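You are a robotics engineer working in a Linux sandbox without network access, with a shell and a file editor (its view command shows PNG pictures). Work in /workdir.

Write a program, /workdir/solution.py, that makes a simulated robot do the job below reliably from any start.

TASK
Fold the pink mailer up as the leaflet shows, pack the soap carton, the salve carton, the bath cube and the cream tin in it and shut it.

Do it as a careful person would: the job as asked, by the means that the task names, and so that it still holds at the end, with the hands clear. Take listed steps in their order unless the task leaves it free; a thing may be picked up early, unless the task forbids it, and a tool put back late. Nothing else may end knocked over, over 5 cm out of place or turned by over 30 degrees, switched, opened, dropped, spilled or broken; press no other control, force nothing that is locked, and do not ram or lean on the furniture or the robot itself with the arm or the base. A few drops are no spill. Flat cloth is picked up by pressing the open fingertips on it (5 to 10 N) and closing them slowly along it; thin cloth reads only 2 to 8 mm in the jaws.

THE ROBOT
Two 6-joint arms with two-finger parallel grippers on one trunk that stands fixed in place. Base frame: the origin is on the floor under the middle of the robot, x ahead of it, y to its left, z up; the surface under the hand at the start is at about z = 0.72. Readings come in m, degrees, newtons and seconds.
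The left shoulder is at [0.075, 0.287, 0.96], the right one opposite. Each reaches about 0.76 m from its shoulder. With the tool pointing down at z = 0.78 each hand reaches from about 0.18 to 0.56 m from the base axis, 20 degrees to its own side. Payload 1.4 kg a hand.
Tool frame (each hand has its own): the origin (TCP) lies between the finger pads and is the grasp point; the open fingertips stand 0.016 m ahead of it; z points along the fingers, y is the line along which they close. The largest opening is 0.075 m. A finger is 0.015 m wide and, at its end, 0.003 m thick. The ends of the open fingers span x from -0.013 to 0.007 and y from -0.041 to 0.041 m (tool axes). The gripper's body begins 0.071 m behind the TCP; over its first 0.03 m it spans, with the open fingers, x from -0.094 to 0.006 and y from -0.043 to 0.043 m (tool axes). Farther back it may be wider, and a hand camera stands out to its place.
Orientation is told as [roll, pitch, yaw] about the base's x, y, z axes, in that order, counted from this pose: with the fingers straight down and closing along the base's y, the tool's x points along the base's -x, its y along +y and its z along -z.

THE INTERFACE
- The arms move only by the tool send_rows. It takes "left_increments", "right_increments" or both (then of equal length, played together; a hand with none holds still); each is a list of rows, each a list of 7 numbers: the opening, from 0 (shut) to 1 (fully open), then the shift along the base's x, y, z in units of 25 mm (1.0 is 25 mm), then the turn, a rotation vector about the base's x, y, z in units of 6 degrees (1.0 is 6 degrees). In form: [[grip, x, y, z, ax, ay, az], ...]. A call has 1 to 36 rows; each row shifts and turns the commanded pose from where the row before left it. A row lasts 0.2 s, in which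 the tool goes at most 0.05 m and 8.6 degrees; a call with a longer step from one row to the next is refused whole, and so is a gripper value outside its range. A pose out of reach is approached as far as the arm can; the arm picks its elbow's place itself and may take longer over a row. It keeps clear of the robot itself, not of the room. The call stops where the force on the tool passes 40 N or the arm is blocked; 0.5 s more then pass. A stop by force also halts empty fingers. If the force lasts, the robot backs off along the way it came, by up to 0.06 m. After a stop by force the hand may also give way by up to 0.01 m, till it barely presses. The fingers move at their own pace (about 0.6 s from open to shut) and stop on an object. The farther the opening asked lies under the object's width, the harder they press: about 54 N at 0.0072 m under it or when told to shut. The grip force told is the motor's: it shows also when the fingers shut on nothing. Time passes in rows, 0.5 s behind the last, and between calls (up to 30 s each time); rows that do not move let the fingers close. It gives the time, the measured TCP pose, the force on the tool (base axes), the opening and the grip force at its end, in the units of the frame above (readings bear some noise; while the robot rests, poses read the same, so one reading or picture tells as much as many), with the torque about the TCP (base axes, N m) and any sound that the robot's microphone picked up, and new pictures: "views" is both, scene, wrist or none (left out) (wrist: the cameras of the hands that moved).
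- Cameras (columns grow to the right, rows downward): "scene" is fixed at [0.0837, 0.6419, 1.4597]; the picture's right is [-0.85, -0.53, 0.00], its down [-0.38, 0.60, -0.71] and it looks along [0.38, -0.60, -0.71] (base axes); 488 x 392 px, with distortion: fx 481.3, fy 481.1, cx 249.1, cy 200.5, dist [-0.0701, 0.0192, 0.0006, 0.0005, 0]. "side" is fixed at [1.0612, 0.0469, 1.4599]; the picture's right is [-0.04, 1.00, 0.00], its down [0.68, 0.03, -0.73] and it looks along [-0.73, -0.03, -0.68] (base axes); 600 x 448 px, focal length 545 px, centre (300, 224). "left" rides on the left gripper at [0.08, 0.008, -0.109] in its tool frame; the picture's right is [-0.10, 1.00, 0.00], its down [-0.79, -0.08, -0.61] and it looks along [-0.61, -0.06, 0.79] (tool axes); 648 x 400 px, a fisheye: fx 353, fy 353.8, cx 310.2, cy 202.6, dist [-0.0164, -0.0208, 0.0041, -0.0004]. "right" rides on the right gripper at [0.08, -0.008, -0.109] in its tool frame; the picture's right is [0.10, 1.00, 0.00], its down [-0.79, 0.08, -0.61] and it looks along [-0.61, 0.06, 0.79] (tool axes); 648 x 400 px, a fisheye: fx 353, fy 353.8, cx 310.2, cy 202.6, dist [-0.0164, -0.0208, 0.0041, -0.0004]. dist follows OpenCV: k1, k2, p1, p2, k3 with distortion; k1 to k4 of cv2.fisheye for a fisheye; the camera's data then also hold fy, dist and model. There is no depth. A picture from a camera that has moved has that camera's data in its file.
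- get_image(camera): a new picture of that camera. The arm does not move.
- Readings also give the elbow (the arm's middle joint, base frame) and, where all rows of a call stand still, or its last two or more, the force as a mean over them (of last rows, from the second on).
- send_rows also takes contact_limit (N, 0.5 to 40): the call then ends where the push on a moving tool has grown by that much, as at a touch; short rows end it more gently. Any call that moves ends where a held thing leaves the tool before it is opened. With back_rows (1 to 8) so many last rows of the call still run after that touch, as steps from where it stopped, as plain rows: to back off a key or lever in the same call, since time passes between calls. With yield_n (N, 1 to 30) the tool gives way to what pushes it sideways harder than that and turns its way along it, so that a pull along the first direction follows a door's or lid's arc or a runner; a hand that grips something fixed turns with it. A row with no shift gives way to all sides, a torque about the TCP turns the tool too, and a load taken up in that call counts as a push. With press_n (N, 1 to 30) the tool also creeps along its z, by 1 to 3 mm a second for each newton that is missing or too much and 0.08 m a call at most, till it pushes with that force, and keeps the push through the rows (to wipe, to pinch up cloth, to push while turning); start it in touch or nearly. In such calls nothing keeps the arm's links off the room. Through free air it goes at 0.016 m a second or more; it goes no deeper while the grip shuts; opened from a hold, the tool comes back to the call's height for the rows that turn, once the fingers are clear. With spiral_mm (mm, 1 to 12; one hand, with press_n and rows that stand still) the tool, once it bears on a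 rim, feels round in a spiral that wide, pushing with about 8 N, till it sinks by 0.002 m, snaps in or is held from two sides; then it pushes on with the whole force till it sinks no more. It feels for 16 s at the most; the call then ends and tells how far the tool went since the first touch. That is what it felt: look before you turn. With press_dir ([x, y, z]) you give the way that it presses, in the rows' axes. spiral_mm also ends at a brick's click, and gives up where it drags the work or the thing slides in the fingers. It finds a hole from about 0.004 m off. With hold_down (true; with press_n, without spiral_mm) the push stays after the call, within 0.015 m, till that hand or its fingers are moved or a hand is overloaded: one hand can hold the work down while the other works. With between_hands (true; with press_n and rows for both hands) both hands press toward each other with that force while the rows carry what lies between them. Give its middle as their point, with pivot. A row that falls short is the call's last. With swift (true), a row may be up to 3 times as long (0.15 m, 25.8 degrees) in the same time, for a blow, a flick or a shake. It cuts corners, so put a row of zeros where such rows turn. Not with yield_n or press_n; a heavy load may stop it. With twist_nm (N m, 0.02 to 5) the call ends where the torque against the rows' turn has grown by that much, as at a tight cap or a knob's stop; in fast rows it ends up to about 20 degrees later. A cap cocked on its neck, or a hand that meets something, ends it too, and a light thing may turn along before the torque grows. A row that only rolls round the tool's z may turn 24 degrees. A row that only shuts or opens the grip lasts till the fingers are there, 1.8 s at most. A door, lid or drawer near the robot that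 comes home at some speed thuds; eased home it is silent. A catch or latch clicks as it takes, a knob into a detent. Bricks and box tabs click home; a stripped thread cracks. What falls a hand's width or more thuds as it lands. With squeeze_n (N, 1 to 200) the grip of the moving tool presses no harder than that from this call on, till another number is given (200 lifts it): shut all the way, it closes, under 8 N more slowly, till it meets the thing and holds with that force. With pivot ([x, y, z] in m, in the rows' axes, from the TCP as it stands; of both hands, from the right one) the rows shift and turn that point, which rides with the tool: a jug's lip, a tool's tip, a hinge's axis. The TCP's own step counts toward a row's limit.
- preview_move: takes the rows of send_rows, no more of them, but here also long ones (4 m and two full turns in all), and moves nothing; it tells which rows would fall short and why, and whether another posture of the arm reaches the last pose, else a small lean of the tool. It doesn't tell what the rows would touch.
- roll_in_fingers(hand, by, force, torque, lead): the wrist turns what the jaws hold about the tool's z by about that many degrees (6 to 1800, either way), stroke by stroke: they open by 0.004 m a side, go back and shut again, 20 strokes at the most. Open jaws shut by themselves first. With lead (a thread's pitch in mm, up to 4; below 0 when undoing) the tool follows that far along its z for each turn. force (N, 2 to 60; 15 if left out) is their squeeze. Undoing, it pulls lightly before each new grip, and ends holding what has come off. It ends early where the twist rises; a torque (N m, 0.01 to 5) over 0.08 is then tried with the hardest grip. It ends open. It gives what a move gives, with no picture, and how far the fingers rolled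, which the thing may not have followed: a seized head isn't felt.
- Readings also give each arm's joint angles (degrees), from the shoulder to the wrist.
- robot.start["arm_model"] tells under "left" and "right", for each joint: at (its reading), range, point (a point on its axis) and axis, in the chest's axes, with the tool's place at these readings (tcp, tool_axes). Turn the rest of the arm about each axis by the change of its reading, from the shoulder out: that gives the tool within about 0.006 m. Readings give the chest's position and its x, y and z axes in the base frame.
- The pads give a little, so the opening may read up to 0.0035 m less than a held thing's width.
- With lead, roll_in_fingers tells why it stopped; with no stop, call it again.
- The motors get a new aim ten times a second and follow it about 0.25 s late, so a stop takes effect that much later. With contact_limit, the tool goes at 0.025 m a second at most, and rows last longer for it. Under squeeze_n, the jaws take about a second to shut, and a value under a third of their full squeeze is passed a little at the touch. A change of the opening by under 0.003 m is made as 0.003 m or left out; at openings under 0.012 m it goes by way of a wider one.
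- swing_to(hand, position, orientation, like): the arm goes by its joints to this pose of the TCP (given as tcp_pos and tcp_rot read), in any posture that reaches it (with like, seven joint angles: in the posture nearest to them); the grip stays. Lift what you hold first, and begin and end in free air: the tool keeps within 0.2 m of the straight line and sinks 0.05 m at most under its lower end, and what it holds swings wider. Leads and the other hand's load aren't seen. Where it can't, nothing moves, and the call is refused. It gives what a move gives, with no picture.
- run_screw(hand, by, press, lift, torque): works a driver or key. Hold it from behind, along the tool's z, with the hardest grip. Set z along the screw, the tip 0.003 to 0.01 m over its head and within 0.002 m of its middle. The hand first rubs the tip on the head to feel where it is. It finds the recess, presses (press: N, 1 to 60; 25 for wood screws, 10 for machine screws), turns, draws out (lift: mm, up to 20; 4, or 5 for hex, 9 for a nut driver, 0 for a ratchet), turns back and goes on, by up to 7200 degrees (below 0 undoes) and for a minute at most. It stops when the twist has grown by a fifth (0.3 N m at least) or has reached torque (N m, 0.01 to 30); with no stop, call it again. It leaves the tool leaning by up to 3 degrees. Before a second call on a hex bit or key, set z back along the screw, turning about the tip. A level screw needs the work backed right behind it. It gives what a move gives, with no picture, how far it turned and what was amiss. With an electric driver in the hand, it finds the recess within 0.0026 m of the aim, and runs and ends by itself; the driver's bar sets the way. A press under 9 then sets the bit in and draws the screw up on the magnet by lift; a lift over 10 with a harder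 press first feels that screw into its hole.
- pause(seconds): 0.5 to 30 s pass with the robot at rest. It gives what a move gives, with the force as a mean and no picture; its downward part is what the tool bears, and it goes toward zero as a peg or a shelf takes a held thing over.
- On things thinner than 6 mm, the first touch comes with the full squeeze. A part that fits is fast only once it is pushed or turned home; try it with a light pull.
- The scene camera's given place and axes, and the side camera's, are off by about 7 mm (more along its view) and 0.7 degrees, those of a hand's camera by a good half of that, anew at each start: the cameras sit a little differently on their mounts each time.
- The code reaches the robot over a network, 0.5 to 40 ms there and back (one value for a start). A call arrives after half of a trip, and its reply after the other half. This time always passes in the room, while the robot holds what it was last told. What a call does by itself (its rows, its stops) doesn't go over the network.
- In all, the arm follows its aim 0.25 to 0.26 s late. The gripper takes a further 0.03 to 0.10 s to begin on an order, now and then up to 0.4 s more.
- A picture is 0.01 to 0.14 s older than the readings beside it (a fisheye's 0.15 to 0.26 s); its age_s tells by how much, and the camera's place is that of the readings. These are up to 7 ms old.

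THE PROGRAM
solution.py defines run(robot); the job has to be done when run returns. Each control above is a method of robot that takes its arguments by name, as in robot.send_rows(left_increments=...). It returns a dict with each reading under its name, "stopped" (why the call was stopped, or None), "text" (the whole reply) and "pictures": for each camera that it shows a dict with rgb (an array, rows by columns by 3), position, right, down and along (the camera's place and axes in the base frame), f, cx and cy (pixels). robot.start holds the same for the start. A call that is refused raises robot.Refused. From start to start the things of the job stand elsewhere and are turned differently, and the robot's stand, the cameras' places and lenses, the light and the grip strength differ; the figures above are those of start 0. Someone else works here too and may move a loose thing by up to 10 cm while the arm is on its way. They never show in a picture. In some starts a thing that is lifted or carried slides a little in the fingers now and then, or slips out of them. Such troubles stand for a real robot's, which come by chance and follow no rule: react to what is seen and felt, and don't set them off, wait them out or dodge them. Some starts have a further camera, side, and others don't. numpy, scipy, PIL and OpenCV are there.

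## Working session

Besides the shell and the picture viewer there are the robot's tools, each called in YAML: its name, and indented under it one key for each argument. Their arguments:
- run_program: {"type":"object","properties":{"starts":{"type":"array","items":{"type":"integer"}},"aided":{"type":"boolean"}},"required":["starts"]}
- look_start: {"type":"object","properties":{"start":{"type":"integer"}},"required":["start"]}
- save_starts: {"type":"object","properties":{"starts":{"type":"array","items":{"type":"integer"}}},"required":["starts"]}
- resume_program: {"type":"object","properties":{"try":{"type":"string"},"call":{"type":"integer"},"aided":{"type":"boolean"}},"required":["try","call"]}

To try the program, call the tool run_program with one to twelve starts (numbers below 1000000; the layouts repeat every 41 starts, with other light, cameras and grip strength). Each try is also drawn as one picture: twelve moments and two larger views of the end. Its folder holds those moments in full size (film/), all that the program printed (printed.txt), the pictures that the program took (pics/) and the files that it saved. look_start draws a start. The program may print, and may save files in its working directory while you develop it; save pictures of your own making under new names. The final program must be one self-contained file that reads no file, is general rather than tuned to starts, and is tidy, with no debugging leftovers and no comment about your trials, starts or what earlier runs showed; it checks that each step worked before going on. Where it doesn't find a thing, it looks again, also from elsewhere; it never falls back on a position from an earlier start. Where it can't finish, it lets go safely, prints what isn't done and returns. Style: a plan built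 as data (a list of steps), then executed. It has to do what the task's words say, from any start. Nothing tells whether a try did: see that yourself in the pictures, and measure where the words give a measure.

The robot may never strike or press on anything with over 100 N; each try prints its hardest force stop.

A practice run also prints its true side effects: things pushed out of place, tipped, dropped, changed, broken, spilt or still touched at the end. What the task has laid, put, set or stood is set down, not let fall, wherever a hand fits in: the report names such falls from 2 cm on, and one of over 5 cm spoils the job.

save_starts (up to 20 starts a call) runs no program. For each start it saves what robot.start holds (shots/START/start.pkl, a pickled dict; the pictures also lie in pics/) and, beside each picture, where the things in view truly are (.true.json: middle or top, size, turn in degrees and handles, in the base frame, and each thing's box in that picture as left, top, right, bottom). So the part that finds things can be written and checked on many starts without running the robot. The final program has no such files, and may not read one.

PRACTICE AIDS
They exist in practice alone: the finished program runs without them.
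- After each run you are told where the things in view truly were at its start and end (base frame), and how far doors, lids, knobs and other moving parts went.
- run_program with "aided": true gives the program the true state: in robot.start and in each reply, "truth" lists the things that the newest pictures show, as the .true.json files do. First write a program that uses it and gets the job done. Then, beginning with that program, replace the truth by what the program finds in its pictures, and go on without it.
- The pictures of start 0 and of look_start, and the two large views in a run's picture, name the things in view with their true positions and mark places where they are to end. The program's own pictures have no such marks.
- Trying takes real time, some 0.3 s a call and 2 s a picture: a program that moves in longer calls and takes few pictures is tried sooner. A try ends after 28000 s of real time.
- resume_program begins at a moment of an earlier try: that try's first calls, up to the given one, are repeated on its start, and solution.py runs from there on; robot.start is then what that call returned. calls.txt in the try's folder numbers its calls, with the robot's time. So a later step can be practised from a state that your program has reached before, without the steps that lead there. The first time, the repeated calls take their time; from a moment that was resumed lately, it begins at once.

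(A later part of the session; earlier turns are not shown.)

```bash
cd /workdir/runs; cat 089*/out.txt | cut -c1-200
```

```text
[6] call 337 t 665 real 0: fold the right side wall (right)
  341 look r at [424.  -4. -91.] moved [ 0.9 -0.1  0. ] ERR [0.3 0.  0. ] | RFear 85~90 Rinner 14~13 RBear 80~88 front 76~77 back 69~69 LFear 82~86 Linner 13~13 LBear 79~88
  350 look r at [424.  -4. -91.] moved [ 0.5 -0.9 -0.1] ERR [-0.6 -0.9 -0.1] Router 42(42)
  354 look l at [425.  -3. -91.] moved [1.7 1.  0.2] ERR [1.1 0.2 0.1]
    355 gather:172 5/9 l [72.7  1.4 61.5] w 74.2 RFear 89 Rinner 16 Router 42 RBear 80 front 78 back 68 LFear 83 Linner 13 LBear 79
    357 gather:172 9/9 l [74.2  5.2 59.3] w 74.2 front 83 back 64
    359 gather:173 5/11 l [73.5  2.1 53.9] w 42.6 back 82 LBear 77
    361 gather:173 10/11 l [73.8  1.7 47. ] w 20.4 front 89 back 92
    363 gather:173 11/11 l [73.8  1.7 47. ] w 20.4
    366 roll_in:191 5/34 r [179.  -15.6  67.9] w 59.9 Router 52
    368 roll_in:191 10/34 r [152.2 -15.8  83.3] w 59.9 Rtop 2 Router 68
    370 roll_in:191 15/34 r [119.5 -18.5  78.7] w 59.9 Rinner 26 Rtop 7 Router 84 RBear 89 Rwing -4
    372 roll_in:191 20/34 r [100.9 -19.4  69.5] w 59.9 Rinner 49 Rtop 16 Router 88
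    374 roll_in:191 25/34 r [ 92.8 -19.5  46.4] w 59.9 Rinner 99
    376 roll_in:191 30/34 r [ 94.5 -21.1  18.7] w 47.3 Rinner 136 LBear 79
    378 roll_in:191 34/34 r [ 90.3 -23.5   4.3] w 35.8 Rinner 139 Rtop 14 Router 90
    380 roll_in:192 5/9 r [ 98.  -23.3   5.2] w 10.6 N 15 BOX [ 2.  1. -1.] Rinner 125 Rtop 52
    382 roll_in:192 9/9 r [ 99.  -23.5   5.3] w 8.7 N 47 Rinner 123 Rtop 57
    384 roll_in:199 2/2 r [ 96.4 -24.3   6.5] w 12.9 Rtop 54
    386 roll_in:200 4/4 r [ 97.8 -24.8   6.3] w 8.7 N 26 Rtop 57
    388 roll_in:202 5/5 r [ 98.3 -26.1   4.2] w 8.7 N 26 LFear 85
    390 roll_in:202 4/4 r [ 98.6 -26.9   3.2] w 8.7 N 26 Rinner 120 Rtop 60
    392 roll_in:202 4/4 r [100.9 -30.4   0.7] w 8.7 N 26
    394 roll_in:204 5/8 r [ 98.8 -24.4   4.8] w 8.7 N 26
    396 roll_in:204 8/8 r [ 96.5 -23.6   6.7] w 23.8 Rinner 117 Rtop 53
    398 roll_in:205 5/8 r [ 93.8 -30.2  64.5] w 23.8 Rinner 84 Rtop 50 Rwing -1 LBear 82
    400 roll_in:205 8/8 r [ 93.2 -21.5  72.5] w 0.0 N 35
    402 roll_in:206 5/10 r [ 90.9 -24.6  58.4] w 0.0 N 35 Rtop 40 Router 78
    404 roll_in:206 10/10 r [ 91.5 -26.4  56.5] w 0.0 N 35 Rinner 92 Rtop 34
    406 roll_in:207 5/6 r [ 89.4 -23.9  58.5] w 0.0 N 35
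    408 roll_in:207 6/6 r [ 93.7 -29.2  85.1] w 0.0 N 35 RFear 86 Rinner 76 Router 52
  416 look lr at [425.  -4. -91.] moved [ 0.7 -0.3 -0.2] ERR [-0.1  1.3  0.9] Router 50(52) | Rinner 75~90 Rtop 33~90 front 82~83 back 78~80
fold the right side wall: the right outer is at 50 degrees
  420 look lr at [424.  -4. -91.] moved [-0.7 -0.2 -0.1] ERR [-0.9  1.1  0.8] Router 68(52)
STOPPED could not fold the right side wall
end [6] call 420 t 756 real 177 cpu 6 pics 44
```

```bash
cd /workdir; ls; ls dev; wc -l dev/*.py; ls runs | tail -20
```

```text
dev
dry.sh
pics
runs
shots
solution.py
start0
__pycache__
an.py
body.py
build.py
cal.pkl
cal0.py
cal1.py
calib.py
cam.py
dry.py
fit0.py
folds.py
geo.py
harness.py
job.py
kin.py
lab.py
ls.py
maps.py
model.py
mont.py
off.py
old
parts.py
plan.py
rig.py
sight.py
things.py
vt.py
    34 dev/an.py
   251 dev/body.py
    17 dev/build.py
    38 dev/cal0.py
    24 dev/cal1.py
    42 dev/calib.py
    31 dev/cam.py
    54 dev/dry.py
    68 dev/fit0.py
   324 dev/folds.py
   112 dev/geo.py
   138 dev/harness.py
   327 dev/job.py
    67 dev/kin.py
   396 dev/lab.py
    11 dev/ls.py
    52 dev/maps.py
   107 dev/model.py
    16 dev/mont.py
    68 dev/off.py
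    17 dev/parts.py
   314 dev/plan.py
   108 dev/rig.py
   246 dev/sight.py
   137 dev/things.py
    23 dev/vt.py
  3022 total
079_start37
080_start37
081_start37
082_start37
083_start37
084_start37
085_start37
086_start3
086_start5
087_start0
087_start3
087_start5
087_start6
088_start12
088_start13
088_start24
088_start3
088_start5
088_start9
089_start3
```

```bash
cd /workdir/dev; cat geo.py kin.py body.py
```

```text
import collections
import contextlib
import copy
import functools
import itertools
import math
import cv2
import numpy as np
from scipy.spatial.transform import Rotation

# ---------------------------------------------------------------- geometry
# Lengths are in millimetres and angles in degrees throughout.

DOWN = np.diag([-1.0, 1.0, -1.0])
X, Y, Z = np.eye(3)


def unit(v):
    v = np.asarray(v, float)
    return v / (np.linalg.norm(v, axis=-1, keepdims=True) + 1e-12)


def turn(vector):
    """Rotation matrix of a rotation vector."""
    return cv2.Rodrigues(np.radians(np.asarray(vector, float)))[0]


def turn_of(matrix):
    return Rotation.from_matrix(matrix).as_rotvec(degrees=True)


def frame(rotation=np.eye(3), origin=(0, 0, 0)):
    pose = np.eye(4)
    pose[:3, :3], pose[:3, 3] = rotation, origin
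    return pose


def inverse(pose):
    return frame(pose[:3, :3].T, -pose[:3, :3].T @ pose[:3, 3])


def carry(pose, points):
    return np.asarray(points, float) @ pose[:3, :3].T + pose[:3, 3]


def about(point, vector):
    """The rigid motion that turns about an axis through a point."""
    rotation, point = turn(vector), np.asarray(point, float)
    return frame(rotation, point - rotation @ point)


def nudge(six):
    return frame(turn(six[3:6]), six[:3])


def blend(a, b, share):
    rotation = turn(share * turn_of(b[:3, :3] @ a[:3, :3].T)) @ a[:3, :3]
    return frame(rotation, a[:3, 3] + share * (b[:3, 3] - a[:3, 3]))


def offset(a, b, radius=100):
    """How far apart two poses are, at that distance from their origins."""
    return np.linalg.norm((a - b)[:3, 3]) + radius * np.radians(np.linalg.norm(turn_of(a[:3, :3] @ b[:3, :3].T)))


def wrap(angle, period=360.0):
    return (angle + period / 2) % period - period / 2


def camera_pose(picture):
    u, _, vt = np.linalg.svd(np.array([picture['right'], picture['down'], picture['along']], float).T)
    return frame(u @ vt, 1000 * np.asarray(picture['position'], float))


def project(picture, pose, points):
    """Pixels of points for a camera at that pose; NaN where they cannot be seen."""
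    p = (np.asarray(points, float) - pose[:3, 3]) @ pose[:3, :3]
    k = picture.get('dist')
    radius = np.hypot(p[..., 0], p[..., 1]) + 1e-9
    angle = np.arctan2(radius, p[..., 2])
    if picture.get('model') == 'fisheye':
        a = np.minimum(angle, 1.45)
        s = a * a
        scale = a * (1 + s * (k[0] + s * (k[1] + s * (k[2] + s * k[3])))) / radius
        x, y = p[..., 0] * scale, p[..., 1] * scale
    else:
        scale = np.tan(np.minimum(angle, 0.95)) / radius
        x, y = p[..., 0] * scale, p[..., 1] * scale
        if k is not None:
            s = x * x + y * y
            gain = 1 + s * (k[0] + s * (k[1] + s * k[4]))
            x, y = (x * gain + 2 * k[2] * x * y + k[3] * (s + 2 * x * x),
                    y * gain + k[2] * (s + 2 * y * y) + 2 * k[3] * x * y)
    return np.stack([picture['f'] * x + picture['cx'], picture.get('fy', picture['f']) * y + picture['cy']], -1)


def rays(picture, pose, pixels):
    """Directions of the lines of sight through pixels."""
    pixels = np.asarray(pixels, float).reshape(-1, 1, 2)
    lens = np.array([[picture['f'], 0, picture['cx']], [0, picture.get('fy', picture['f']), picture['cy']], [0, 0, 1]])
    k = picture.get('dist')
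    if picture.get('model') == 'fisheye':
        flat = cv2.fisheye.undistortPoints(pixels, lens, np.asarray(k, float))
    else:
        flat = cv2.undistortPoints(pixels, lens, None if k is None else np.asarray(k, float))
    flat = flat.reshape(-1, 2)
    return unit(np.c_[flat, np.ones(len(flat))]) @ pose[:3, :3].T


def sample(image, pixels, border=0):
    pixels = np.asarray(pixels, np.float32)
    return cv2.remap(image, pixels[..., 0], pixels[..., 1], cv2.INTER_LINEAR, borderValue=border)
from geo import *

# ---------------------------------------------------------------- the arms


class Arm:
    """Kinematics of one arm, from the model that the robot gives."""

    def __init__(self, model, chest):
        moving = [i for i, (low, high) in enumerate(model['range']) if high > low]
        self.moving = moving
        self.limits = np.array(model['range'], float)[moving]
        self.axes = unit(np.array(model['axis'], float)[moving])
        self.points = 1000 * (np.array(model['point'], float)[moving] + chest)
        self.home = np.array(model['at'], float)[moving]
        u, _, vt = np.linalg.svd(np.array(model['tool_axes'], float).T)
        self.tool = frame(u @ vt, 1000 * (np.array(model['tcp'], float) + chest))
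        base, shoulder, elbow, wrist, yoke, flange = self.points
        centre = flange + self.axes[5] * ((yoke - flange) @ self.axes[5])
        self.centre = carry(inverse(self.tool), centre)
        self.lengths = [np.linalg.norm(b - a) for a, b in ((shoulder, elbow), (elbow, wrist), (wrist, centre))]
        self.offset = np.linalg.norm((shoulder - base)[:2])
        self.zero = np.zeros(6)
        self.zero = self.home - self.joints(self.tool)

    def chain(self, joints):
        """The tool's pose, and each joint's point and axis."""
        motion, points, axes = np.eye(4), [], []
        for point, axis, angle in zip(self.points, self.axes, joints - self.home):
            points.append(carry(motion, point))
            axes.append(motion[:3, :3] @ axis)
            motion = motion @ about(point, axis * angle)
        return motion @ self.tool, np.array(points), np.array(axes)

    def joints(self, pose):
        """Joint angles for a tool pose; None where the arm is too short."""
        upper, fore, link = self.lengths
        centre = carry(pose, self.centre) - [*self.points[0, :2], self.points[1, 2]]
        heading = math.atan2(centre[1], centre[0])
        out = np.array([math.cos(heading), math.sin(heading), 0.0])
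        across = np.array([-out[1], out[0], 0.0])
        along = pose[:3, 2]
        pitch = math.atan2(along @ out, along[2]) % (2 * math.pi)
        r = centre @ out - self.offset - link * math.sin(pitch)
        h = centre[2] - link * math.cos(pitch)
        cosine = (r * r + h * h - upper ** 2 - fore ** 2) / (2 * upper * fore)
        if abs(cosine) > 1:
            return None
        bend = math.acos(cosine)
        lift = math.atan2(r, h) - math.atan2(fore * math.sin(bend), upper + fore * math.cos(bend))
        hinge = out * math.cos(pitch) - Z * math.sin(pitch)
        side = self.axes[0, 2]
        angles = [side * heading, lift, bend, pitch - lift - bend, -side * math.asin(along @ across),
                  side * math.atan2(-pose[:3, 1] @ hinge, pose[:3, 0] @ hinge)]
        return np.degrees(angles) + self.zero

    def margin(self, joints):
        """How many degrees the joints keep from their limits, or steps of 2 mm the arm from its full length."""
        if joints is None:
            return -90.0
        spare = sum(self.lengths[:2]) * (1 - math.cos(math.radians(joints[2] - self.zero[2]) / 2))
        return min(*(joints - self.limits[:, 0]), *(self.limits[:, 1] - joints), spare / 2)


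def tool_pose(reading, hand):
    rotation = Rotation.from_euler('xyz', reading[hand + '_tcp_rot'], degrees=True).as_matrix()
    return frame(rotation @ DOWN, 1000 * np.array(reading[hand + '_tcp_pos']))
from kin import *
from scipy.spatial import cKDTree
from scipy.spatial.distance import cdist

# ---------------------------------------------------------------- moving the hands
# Poses are those of the point between the fingers' ends, with the tool's axes, in
# the world: the base's frame, raised to the table.

HANDS = ('left', 'right')
TABLE = frame(origin=(0, 0, 720))
TIPS = frame(origin=(0, 0, 15.5))
OPEN = 75.0
TRUNK = np.array([155.0, 131.0])
STIFFNESS = np.array([78.0, 78.0, 78.0, 10.0, 10.0, 10.0])
FRICTION = np.array([0.25, 0.76, 0.28, 0.15, 0.34, 0.35])


FINGER = np.array([(0, -6, 6, 2.5), (15, -19, 7, 5), (35, -37, 8, 10), (50, -53, 9, 17), (63, -84, 10, 28)], float)


class Trouble(Exception):
    """A step did not go as planned."""


def block(*spans, step=14.0):
    """Points on the faces of a box."""
    axes = [np.linspace(a, b, math.ceil((b - a) / step) + 1) for a, b in spans]
    grid = np.stack(np.meshgrid(*axes), -1).reshape(-1, 3)
    return grid[np.any([(grid[:, i] == a) | (grid[:, i] == b) for i, (a, b) in enumerate(spans)], 0)]


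def finger_points(opening):
    points = []
    for depth in (0, 7, 15, 25, 35, 43, 50, 57, 63):
        low, high, thick = (np.interp(depth, FINGER[:, 0], FINGER[:, i]) for i in (1, 2, 3))
        for x in np.linspace(low, high, 3 + depth // 15):
            points += [(x, s * (opening / 2 + y), -depth) for s in (1, -1) for y in (0, thick)]
    return np.array(points)


@functools.lru_cache(maxsize=None)
def hand_shape(opening, side):
    """Balls (x, y, z, radius) that stand for the gripper, in the frame of its tips."""
    wide = max(30 + opening / 2, 66 - opening / 2)
    points = np.concatenate([finger_points(opening), block((-94, 10), (-wide, wide), (-88, -68), step=20),
                             block((-94, 6), (-43, 43), (-102, -88), step=20)])
    balls = [(-44, 0, -depth, 31) for depth in (120, 140, 160, 185)] + [(-80, 0, -112, 18), (86, -8 * side, -138, 19)]
    balls += [(x, -8 * side, -138, 7) for x in range(-10, 70, 10)]
    return np.concatenate([np.c_[points, np.zeros(len(points))], balls])


def gap(first, second):
    return (cdist(first[:, :3], second[:, :3]) - first[:, 3:] - second[:, 3]).min()


def trunk_gap(shape):
    """What is left of the room that the robot keeps between an arm and its own trunk."""
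    beyond = shape[:, [0, 2]] - TRUNK
    return (np.linalg.norm(np.maximum(beyond, 0), axis=1) + np.minimum(beyond.max(1), 0) - shape[:, 3]).min() - 12


class Hand:
    """One arm with what is known of its errors, and what it was last told."""

    def __init__(self, name, start):
        self.name = name
        self.side = 1 if name == 'right' else -1
        self.arm = Arm(start['arm_model'][name], np.array(start['chest position']))
        self.mount = inverse(tool_pose(start, name) @ TIPS) @ camera_pose(start['pictures'][name])
        self.way = np.zeros(6)
        self.force = np.zeros(6)
        self.set_errors(np.zeros(18))
        self.read(start)
        self.aim = tool_pose(start, name)
        self.goal, self.opening = self.pose, min(OPEN, self.width)
        self.wanted = self.joints

    def set_errors(self, errors):
        """Offsets of the joints, of the camera on the hand and of the arm's foot: six numbers each."""
        self.errors = errors
        self.offsets = errors[:6] * [0, 1, 1, 1, 1, 1]
        foot = frame(origin=self.arm.points[0])
        self.base = inverse(TABLE) @ foot @ nudge(errors[12:]) @ inverse(foot)
        self.camera = self.mount @ nudge(errors[6:12])

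    def read(self, reply):
        self.joints = self.arm.joints(tool_pose(reply, self.name))
        self.width = 1000 * reply[self.name + '_grip_width']
        self.felt = np.array(reply[self.name + '_contact_force'])

    def pose_at(self, joints):
        return self.base @ self.arm.chain(joints + self.offsets)[0] @ TIPS

    @property
    def pose(self):
        return self.pose_at(self.joints)

    def joints_for(self, pose):
        joints = self.arm.joints(inverse(self.base) @ pose @ inverse(TIPS))
        return None if joints is None else joints - self.offsets

    def margin(self, pose):
        return self.arm.margin(self.joints_for(pose))

    def shape(self, pose, opening):
        """Balls that stand for the hand and its arm, in the world."""
        hand = hand_shape(2 * round(float(opening) / 2), self.side)
        tool, points, axes = self.arm.chain(self.joints_for(pose) + self.offsets)
        _, shoulder, elbow, wrist, yoke, _ = carry(self.base, points)
        centre = carry(self.base @ tool, self.arm.centre)
        links = [np.c_[np.linspace(shoulder, elbow, 8), np.full(8, 36)], np.c_[np.linspace(elbow, wrist, 9), np.full(9, 36)],
                 [(*wrist, 45), (*(centre + 65 * unit(yoke - centre)), 37), (*(wrist + centre) / 2, 36)]]
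        return np.concatenate([np.c_[carry(pose, hand[:, :3]), hand[:, 3]], *links])

    def levers(self, joints):
        """The joints' torques for a unit push of the tips along, and a unit twist about, each of the world's axes."""
        tool, points, axes = self.arm.chain(joints)
        return np.c_[np.cross(axes, (tool @ TIPS)[:3, 3] - points) / 1000, axes]

    def lacking(self):
        """The further push at the tips that would make up for the joints' lag."""
        give = np.degrees(self.levers(self.joints)[:, :3] / STIFFNESS[:, None])
        return np.linalg.solve(give.T @ give + 0.004 * np.eye(3), give.T @ (self.wanted - self.joints))

    def rows_to(self, pose, opening, force):
        """Rows that bring the tips to a pose and push there, led ahead by the joints' friction and give."""
        joints = self.joints_for(pose)
        self.way = np.clip(self.way + (joints - self.wanted) / 0.03, -1, 1)
        lead = FRICTION * self.way + np.degrees(self.levers(joints) @ force / STIFFNESS)
        aim = self.arm.chain(joints + lead)[0]
        step = np.r_[(aim - self.aim)[:3, 3] / 25, turn_of(aim[:3, :3] @ self.aim[:3, :3].T) / 6]
        self.aim, self.wanted, self.goal, self.opening, self.force = aim, joints, pose, opening, force
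        return [min(1.0, max(0.0, opening / OPEN)), *step]


class Body:
    """Both hands."""

    def __init__(self, robot):
        self.robot = robot
        self.hands = {name: Hand(name, robot.start) for name in HANDS}
        self.left, self.right = self.hands.values()
        self.reply = robot.start

    def lay_out(self, paths, speed):
        """Cuts paths of (pose, opening, force) into steps of one row, the same number for each hand."""
        steps = {hand: [(hand.goal, hand.opening, hand.force)] for hand in paths}
        for index in range(max(map(len, paths.values()))):
            legs, count = {}, 1
            for hand, path in paths.items():
                begin = steps[hand][-1]
                point = path[index] if index < len(path) else begin
                point = point if isinstance(point, tuple) else (point,)
                end = tuple(old if new is None else np.asarray(new, float)
                            for old, new in zip(begin, point + (None, None)))
                far = np.linalg.norm((end[0] - begin[0])[:3, 3]) / speed
                round_ = np.linalg.norm(turn_of(end[0][:3, :3] @ begin[0][:3, :3].T)) / min(8.0, 2 + speed / 4)
                count = max(count, math.ceil(max(far, round_, np.linalg.norm((end[2] - begin[2]) * [1, 1, 1, 5, 5, 5]) / 4)))
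                legs[hand] = begin, end
            for hand, (begin, end) in legs.items():
                for share in np.arange(1, count + 1) / count:
                    steps[hand].append((blend(begin[0], end[0], share), begin[1] + share * (end[1] - begin[1]),
                                        begin[2] + share * (end[2] - begin[2])))
        return {hand: list_[1:] for hand, list_ in steps.items()}

    def check(self, steps):
        """Raises where a hand would not reach, or the arms would meet."""
        for hand, list_ in steps.items():
            for pose, opening, _ in list_:
                if hand.margin(pose) < 1 or trunk_gap(hand.shape(pose, opening)) < 0:
                    raise Trouble(f'the {hand.name} hand cannot reach {pose[:3, 3].round()}')
        shapes = {hand: hand.shape(hand.goal, hand.opening) for hand in self.hands.values()}
        least = min(8.0, gap(*shapes.values()) - 1)
        for index in range(len(next(iter(steps.values())))):
            shapes.update({hand: hand.shape(*list_[index][:2]) for hand, list_ in steps.items()})
            if gap(*shapes.values()) < least:
                raise Trouble('the arms would meet')

    def move(self, paths, speed=30.0, wait=0, views='none', **options):
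        steps = self.lay_out(paths, speed)
        self.check(steps)
        rows = {hand: [] for hand in steps}
        for index in range(len(next(iter(steps.values())))):
            new = {hand: hand.rows_to(*list_[index]) for hand, list_ in steps.items()}
            parts = math.ceil(max(max(np.linalg.norm(row[1:4]) / 1.95, np.linalg.norm(row[4:]) / 1.4, 1e-9)
                                  for row in new.values()))
            for hand, row in new.items():
                rows[hand] += [[float(row[0]), *(float(v) / parts for v in row[1:])]] * parts
        for list_ in rows.values():
            list_ += [[list_[-1][0], 0, 0, 0, 0, 0, 0]] * wait
        total = len(next(iter(rows.values())))
        for first in range(0, total, 36):
            calls = {hand.name + '_increments': list_[first:first + 36] for hand, list_ in rows.items()}
            reply = self.robot.send_rows(views=views if first + 36 >= total else 'none', **calls, **options)
            self.take(reply)
            if reply['stopped'] or any('out of reach' in key for key in reply):
                for hand in rows:
                    hand.aim, hand.goal, hand.wanted = tool_pose(reply, hand.name), hand.pose, hand.joints
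                    hand.force = np.zeros(6)
                raise Trouble(f'a move was stopped: {reply["stopped"]}')
        return reply

    def route(self, hand, poses):
        """Poses along a way through these, on which the joints turn evenly; None where one is out of reach."""
        if min(map(hand.margin, poses)) < 1:
            return None
        way = []
        for a, b in zip(poses, poses[1:]):
            first, last = hand.joints_for(a), hand.joints_for(b)
            count = math.ceil(max(np.linalg.norm((b - a)[:3, 3]) / 30, np.abs(last - first).max() / 6, 1e-9))
            way += [hand.pose_at(first + share * (last - first)) for share in np.arange(1, count + 1) / count] + [b]
        return way

    def room(self, hand, pose, opening, things):
        """How far the hand and its arm keep from the things, the table, the trunk and the other arm."""
        shape = hand.shape(pose, opening)
        other = self.left if hand is self.right else self.right
        near = things.query(shape[:, :3], distance_upper_bound=100)[0]
        return min((near - shape[:, 3]).min(), (shape[:, 2] - shape[:, 3]).min(), trunk_gap(shape),
                   gap(shape, other.shape(other.goal, other.opening)) - 6)

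    def find_way(self, hand, pose, opening, points):
        """A clear way to a pose: straight, over the top, or round by poses drawn at random."""
        def raised(base, height, aside=0):
            return frame(base[:3, :3], [base[0, 3], base[1, 3] - hand.side * aside, max(height, base[2, 3])])

        def detours():
            yield []
            for aside in (0, 60, 120):
                for height in (70, 110, 150, 200):
                    yield [raised(here, height, aside), raised(pose, height, aside)]
            for _ in range(150):
                yield [frame(turn(draw.normal(0, 12, 3)) @ end[:3, :3], end[:3, 3] + draw.normal([-30, -40 * hand.side, 60], 45))
                       for end in (here, pose)]

        if hand.margin(pose) < 1:
            raise Trouble(f'the {hand.name} hand cannot reach {pose[:3, 3].round()}')
        here, things, draw = hand.goal, cKDTree(points), np.random.default_rng(0)
        ends = [(end, self.room(hand, end, opening, things) - 1.5) for end in (here, pose)]
        for between in detours():
            way = self.route(hand, [here, *between, pose])
            if way and all(self.room(hand, step, opening, things) >= min(
                    18, *(room + np.linalg.norm((step - end)[:3, 3]) / 8 for end, room in ends))
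                    for step in way[len(way) // 2::4] + way):
                return way
        raise Trouble(f'no clear way for the {hand.name} hand to {pose[:3, 3].round()}')

    def take(self, reply):
        self.reply = reply
        for hand in self.hands.values():
            hand.read(reply)
```

```bash
cd /workdir/dev; cat folds.py
```

```text
from job import *

# ---------------------------------------------------------------- folding the tray


def finger(opening):
    """The end of one finger, in the hand's frame; with a negative opening, of the other."""
    return 0, opening / 2, 0


def push(force, rotation, tip):
    """Force and torque about the hand's middle for a push with one of its points."""
    return np.r_[force, np.cross(rotation @ np.asarray(tip, float), force) / 1000]


def panel(name, angles):
    return BLANK.poses(angles)[name]


def hold_down(side, x, y, rotation, force):
    side.approach(at((x, y, 28), rotation), 0)
    side.go(at((x, y, 3), rotation), load(0, 0, -force), speed=8)


def lift_off(side, x=0, z=30):
    side.go(load(), moved(side.here, x=x, z=z))


def prise_up(side, edge, y, span, roll):
    """Lifts a flat flap: one finger pins the card behind its crease while the other grips its edge and rolls it up."""
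    anchor, level = (edge - span, y, CARD), math.degrees(CARD / span)

    def stand(lean, pin, toe):
        rotation = tilted(0, lean)
        return (at(anchor, rotation, finger(span)), None,
                push(-pin * Z, rotation, finger(span)) + push(-toe * Z, rotation, finger(-span)))

    start = stand(level, 0, 0)[0]
    side.approach(moved(start, z=30), min(OPEN, span + 13), confirm=True)
    side.go(moved(start, z=8), start, stand(level, 4, 4), speed=6, wait=1)
    side.go(jaws(span), wait=3)
    side.go(stand(level, 22, 5), wait=1)
    side.go(jaws(span - 8), wait=4, squeeze_n=10)
    side.go(stand(level, 22, 2.5), stand(level, 22, 0),
            *(stand(-angle, 22, -min(2, angle / 2.5)) for angle in (0, 2, 5, *np.linspace(9, roll, 4))), wait=2)
    top, _, pin = stand(-roll, 17.6, 0)
    side.go((None, min(OPEN, span + 14), pin), (moved(top, x=4), None, ()),
            at(np.add(anchor, (4, 0, 45)), tilted(), finger(span)), squeeze_n=200)


# For each wall: the hand's slant on the ear, how far along it and at what angle it is taken, where and how the other
# hand holds the blank meanwhile, and the crank's way as (wall's angle, ear's angle, upward push).
CRANKS = {
    'back': (28, 32, 66, (60, 0, tilted(0, 25, 0), 10),
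             ((15, 55, 1), (30, 48, 1), (60, 28, 0), (90, 0, -1), (110, -15, -3), (125, -24, -4), (140, -30, -5))),
    'front': (43, 24, 60, (55, -15, tilted(90, 25, -10), 8),
              ((30, 42, 0), (60, 30, 0), (75, 15, 0), (90, -8, -1), (105, -25, -3), (120, -30, -4), (142, -36, -5))),
}


def raise_wall(side, wall):
    """Takes the wall by its ear and cranks it well past upright, so that it stands when it springs back."""
    slant, along, taken, holder, way = CRANKS[wall]
    s, ear, rest, fork = (1 if wall == 'back' else -1), wall + ' ear', side.angle(wall), 36

    def on_ear(bend, fold, slant=slant, along=along, height=41, opening=0, lag=0):
        rotation = turn(-Y * lag) @ turn(Z * s * slant) @ tilted(0, 90)
        return panel('right ' + ear, {wall: bend, 'right ' + ear: fold}) @ at(
            (95 + along, s * (54 + height), 0 if opening else CARD / 2), rotation, finger(-opening))

    def under(x, y, z):
        return panel(wall, {wall: rest}) @ at((x, s * y, z), turn(Z * s * 10) @ tilted(0, 52), finger(-fork))

    if side.angle(ear) < 10 and rest < 8:
        prise_up(side, 145, s * 76, 64, 29)
        side.expect({ear: 15})
    side.approach(under(160, 88, 14), fork, confirm=True)
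    hold_down(side.other, *holder)
    side.go(under(150, 87, 5.5), under(135, 85, 5.5), speed=6)
    side.go(*(on_ear(rest, fold, slant * share, 38, 36, fork, lag) for fold, lag, share in
              ((30, 15, 0.45), (45, 10, 0.7), (taken, 4, 1))), on_ear(rest, taken, opening=fork), speed=6)
    side.go(*((on_ear(rest, taken, opening=fork * share), fork * share) for share in (0.75, 0.5, 0.25, 0)), wait=3)
    side.expect({ear: taken})
    side.job.require(side.hand.width > 1.2, f'the {ear} is not in the fingers')
    lift_off(side.other, x=10, z=20)
    side.job.stand_back(side.other.hand)
    way = [(on_ear(bend, fold), None, (0, 0, force)) for bend, fold, force in way if bend > rest + 10]
    side.go(*way, speed=6)
    side.job.pause(6)
    side.go(*way[-2:-4:-1], (way[-4][0], None, ()), speed=8)
    side.go(jaws(24), jaws(24), drawn_back(side.here, 50), speed=10)
    side.expect({wall: 70, ear: -3})


# The way of the shut fingers behind each ear: its angle; how far along it, up it and off it they are; their lean.
SWEEPS = {
    'back': ((0, 66, 28, 20, 0, 55, -5), (0, 35, 28, 20, 0, 55, -5), (25, 33, 26, 13, 0, 50, -20),
             (50, 35, 22, 6, 0, 45, -27), (90, 41, 17, 4, 0, 32, -38), (125, 42, 16, 5, 0, 25, -42),
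             (160, 42, 16, 5, 0, 10, -45)),
    'front': ((0, 66, 26, 22, -45, 32, -20), (0, 34, 26, 22, -45, 32, -20), (45, 38, 22, 6, -30, 36, -25),
              (90, 42, 16, 4, -10, 38, -20), (125, 42, 16, 6, 0, 35, -15), (160, 42, 16, 7, 0, 28, -6)),
}


def fold_ears(side):
    """Sweeps both ears of one side far in, so that they spring back to a right angle."""
    hold_down(side.other, 140, 0, tilted(60, 20, -10), 14)
    for wall, sweep in SWEEPS.items():
        s, ear, way = (1 if wall == 'back' else -1), wall + ' ear', []
        if wall == 'front' or side.angle(ear) < 40:
            for fold, along, height, off, *lean in sweep:
                pose = panel('right ' + ear, {wall: side.angle(wall), 'right ' + ear: fold})
                way.append((at(carry(pose, (95 + along, s * (54 + height), -off)), tilted(*lean)), 0,
                            pose[:3, 2] * 0.8 * (fold > 30)))
            side.approach(way[0][0], 0, confirm=wall == 'back')
            side.go(*way[1:], speed=8, wait=1)
            side.go((way[-2][0], 0, ()), way[-3][0], moved(way[-3][0], x=25), moved(way[-3][0], x=50, z=25), speed=12)
            side.expect({ear: 82})
    lift_off(side.other)


def start_side_wall(side):
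    prise_up(side, 222.3, -26, 58.5, 35)
    side.expect({'top': 2, 'inner': 14})


def on_inner(outer, top, inner, along, y=0, off=0):
    """The inner wall's pose for these angles, and a point on its outer face."""
    pose = panel('right inner', {'right outer': outer, 'right top': top, 'right inner': inner})
    return pose, carry(pose, (163 + along, y, -off))


def clasp(side):
    """Takes hold of a finished side wall."""
    rotation = tilted(0, 0, -28)
    side.approach(at((95, -32, 80), rotation), 30)
    side.go(at((95, -12, 40), rotation), (at((95, -12, 39), rotation), 0), wait=3, speed=10, squeeze_n=20)
    side.go(load(0, 0, -6))


def unclasp(side):
    side.go(load(), (moved(side.here, z=1), 30), moved(side.here, y=-22, z=43), squeeze_n=200, speed=12)


def stand_up_side(side):
    """Gets a finger under the side's end and swings the whole side upright to break its crease."""
    fork = 36

    def under(point, out, back):
        return at(point, tilted(0, out, back), finger(-fork))

    def behind(outer, top, out, back, along=44, off=0):
        return under(on_inner(outer, top, top, along, 0, off)[1], out, back)

    side.approach(under((235, 0, 14), 50, -8), fork, confirm=True)
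    if side.other.angle('outer') < 80:
        hold_down(side.other, 55, 0, tilted(20, 15, -24), 10)
    side.go(under((225, 0, 5), 50, -8), under((212, 0, 5), 50, -8), speed=6)
    side.go(behind(6, 10, 50, -8), behind(25, 11, 50, -10), behind(50, 10, 45, -15), behind(75, 10, 40, -20),
            behind(90, 14, 35, -25), speed=8)
    side.go(behind(70, 10, 35, -25), behind(40, 9, 45, -15), behind(40, 9, 45, -15, 75, 10), speed=10)
    side.expect({'outer': 38, 'top': 1, 'inner': 16})
    if side.other.angle('outer') < 80:
        lift_off(side.other, z=70)


def gather(side):
    """Presses this side's ears down between the fingers, which draws the front and the back wall upright."""
    rotation, flank = tilted(-90, 44, 0), (-22, 0, -18)
    force = push(-13 * Z, rotation, flank)
    side.approach(at((99, 0, 78), rotation, flank), 74, confirm=True)
    side.go(at((99, 0, 60), rotation, flank), (None, None, force), speed=6, wait=1)
    side.go((at((98, 0, 56), rotation, flank), 48), (at((97, 0, 49), rotation, flank), 22), speed=1.2, wait=1)
    side.expect({'front': 89, 'back': 90})


def roll_in(side):
    """Rolls the side over its ears, squeezes its two walls together and presses the tabs into their slots."""
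    y, rest = -18, side.angle('outer')

    def astride(x, z, out=0):
        return at((x, y, z), tilted(0, out, -22))

    way = []
    for outer, top, inner, out, opening, off, force in (
            (rest + 2, 1, 17, 42, 60, 3, 0), (68, 8, 22, 35, 60, 3, 0), (80, 20, 35, 35, 60, 2, 0),
            (80, 40, 48, 18, 60, 1, 1), (80, 55, 60, 12, 60, 0, 1.5), (82, 68, 72, 6, 54, 0, 1.5)):
        pose, point = on_inner(outer, top, inner, 42, y, off)
        way.append((at(point, tilted(0, out, -22), finger(opening)), opening, pose[:3, 2] * force))
    side.approach(at(on_inner(rest, 1, 16, 42, y, 16)[1], tilted(0, 42, -20), finger(60)), 60)
    side.go(*way, (astride(93, 14), 44, (1.5, 0, -2)), (astride(89, 8), 36, (1.5, 0, -2.5)), speed=7, wait=1)
    side.go((astride(92, 8.5), 18, (0, 0, -1)), (astride(95, 9, 3), 0, ()), wait=3, speed=1.5, squeeze_n=200)
    side.expect({'outer': 90, 'top': 90, 'inner': 90})
    for _ in range(3):
        if side.hand.width > 11.5:
            side.go(*(astride(95, 9, out) for out in (8, -4, 8, 0)), wait=1, speed=3)
    side.job.require(side.hand.width < 11.5, 'the side wall does not close')
    light = max(0, side.hand.width - 0.6)
    side.go((astride(95, 9.3), 13), wait=1)
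    side.go((astride(95, 9), light), wait=3)
    for force in (10, 17, 24):
        if 'heard' in side.go((astride(94, 8 - force / 8), None, (0, 0, -force)), wait=2):
            break
    side.go((astride(95, 6), None, ()), (astride(95, 7.5), 24), wait=1)
    side.go(moved(astride(96, 75), y=-12), (astride(95, 75), 0), speed=12)
    side.go(astride(94, 62), load(0, 0, -18), wait=2, speed=5)
    side.go(load(), moved(astride(96, 85), y=-10))


def fold_side(side):
    """Makes one double side wall, while the other hand keeps the tray square and in its place."""
    second = side.other.angle('outer') > 80
    if side.angle('outer') < 20 and side.angle('top') + side.angle('inner') < 8:
        start_side_wall(side)
    if second:
        clasp(side.other)
    if side.angle('outer') < 25:
        stand_up_side(side)
        side.job.look([side.hand], [side.crease('outer')])
        side.job.require(side.angle('outer') > 22, 'the side has not come up')
    if not second:
        gather(side.other)
    roll_in(side)
    if second:
        unclasp(side.other)
    else:
        lift_off(side.other, x=10, z=35)


# ---------------------------------------------------------------- shutting the lid
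# With the back wall upright, the lid's frame is the mailer's, turned about the lid's crease.


def lid_at(angle):
    return about((0, 54, 59.05), X * angle)


def on_wing(x, y, z=108, lid=0, out=72):
    return lid_at(lid) @ at((x, y, z), tilted(90, out, 0))


def hold_lid(side):
    """Pinches the lid across its flat wing."""
    lid = side.angle('lid')
    side.approach(on_wing(155, 54, 112, lid, 68), 34, confirm=True)
    side.go(on_wing(66, 54, 94, lid, 68), speed=10)
    side.go((on_wing(65, 54, 94, lid, 68), 0), wait=4, squeeze_n=40)
    side.job.require(side.hand.width > 1.2, 'the lid is not in the fingers')


def fold_wing(side):
    """Sweeps the wing round with one finger and pinches it flat on the lid; the hand keeps holding both."""
    lid, opening = side.angle('lid'), 42
    swing = [(38, 18)] + [(39 * math.cos(a) + 4 * math.sin(a), 4 * math.cos(a) - 39 * math.sin(a))
                          for a in np.radians([15, 35, 60, 85, 105, 122])]
    way = [lid_at(lid) @ at((87 + x, 54 + y, 112), tilted(90, 72, 0), finger(opening)) for x, y in swing]
    side.approach(moved(way[0], x=22), opening)
    side.go(way[0])
    side.track(way[1:])
    side.go((on_wing(66, 51, lid=lid), 0, ()), speed=3, wait=4, squeeze_n=40)
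    side.expect({'wing': 172})
    side.job.require(side.hand.width > 3.5, 'the wing is not folded')


def release_wing(side, lid):
    side.go((on_wing(72, 44, lid=lid), 28, ()), (on_wing(88, 42, lid=lid), 36), on_wing(130, 42, lid=lid),
            speed=5, squeeze_n=200)
    side.expect({'wing': 100})


def wedge(lid, tuck, back, along, x):
    """Pose and opening with the front finger on the tuck and the rear one on the lid."""
    front, rear = math.radians(180 - tuck - lid + back), math.radians(lid - back)
    opening = along * math.cos(front) * (math.tan(rear) + math.tan(front)) + 3
    point = carry(panel('tuck', {'back': 90, 'lid': lid, 'tuck': tuck}), (x, 216.2 + along, 0))
    return at(point, tilted(90, 0, -back), finger(opening)), opening


def on_lid(lid, back, off, opening=72):
    """Pose and opening with the rear finger on the lid, that far from its end."""
    return at(carry(lid_at(lid), (30, 55.35, 163.5 - off)), tilted(90, 0, -back), finger(-opening)), opening


def fold_tuck(side, lid):
    """Sweeps the tuck down onto the wings and keeps it there between the fingers."""
    swing = [(40, 15)] + [(r * math.cos(a) + 3 * math.sin(a), 3 * math.cos(a) - r * math.sin(a))
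                          for r, a in zip((41, 41, 41, 39, 35), np.radians([15, 35, 60, 85, 105]))]
    way = [lid_at(lid) @ at((35, 54 + y, 163.5 + z), tilted(90, 0, 3 - z / 8), finger(44)) for z, y in swing]
    side.approach(moved(way[0], z=22), 44)
    side.go(way[0])
    side.track(way[1:])
    side.go((*wedge(lid, 118, 10, 28, 35), (0, 0, -5)), speed=4, wait=1)
    side.expect({'tuck': 116})


def shut_lid(side):
    """Folds the wings and the tuck, leads the tuck in behind the front wall and presses the lid down."""
    job, other, rest = side.job, side.other, side.angle('lid')
    hold_lid(other)
    fold_wing(side)
    grip = other.here
    other.go((grip, 34, ()), drawn_back(grip, 25), moved(drawn_back(grip, 25), x=70, z=15), speed=10, wait=1, squeeze_n=200)
    job.look([other.hand])
    fold_wing(other)
    release_wing(side, rest)
    other.go(on_wing(66, 51, lid=max(17, rest)), speed=5, wait=1)
    side.expect({'lid': max(15, rest)})
    job.look([side.hand], ['lid'])
    fold_tuck(side, side.angle('lid'))
    release_wing(other, side.angle('lid'))
    other.go(moved(other.here, x=50, z=20))
    side.go((*wedge(max(28, rest), 120, 16, 28, 35), (0, -1, -5)), speed=6)
    side.expect({'lid': max(28, rest)})
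    rotation = tilted(0, 54, 5)
    other.approach(at((45, 78, 42), rotation), 0)
    other.go(at((14, 70, 32), rotation), at((12, 62, 32), rotation), speed=6)
    for lid, back, force in ((45, 25, (0, 1.5, -4.5)), (58, 30, (0, 3, -3.5)), (64, 33, (0, 3.5, -3)), (70, 36, (0, 3.5, -3))):
        side.go((*wedge(lid, 122, back, 30, 30), force), speed=5)
    for pose, force in ((on_lid(72, 25, 26, 50), 3), (on_lid(76, 15, 24), 4), (on_lid(84, 12, 24), 5), (on_lid(90, 10, 24), 12)):
        side.go((*pose, (0, 0, -force)), speed=4, wait=1)
    job.pause(8)
    side.go(load(), on_lid(60, 10, 24)[0], speed=4)
    other.go(at((20, 72, 34), rotation), at((45, 78, 42), rotation), speed=8)
    side.expect({'lid': 90, 'tuck': 88})
```

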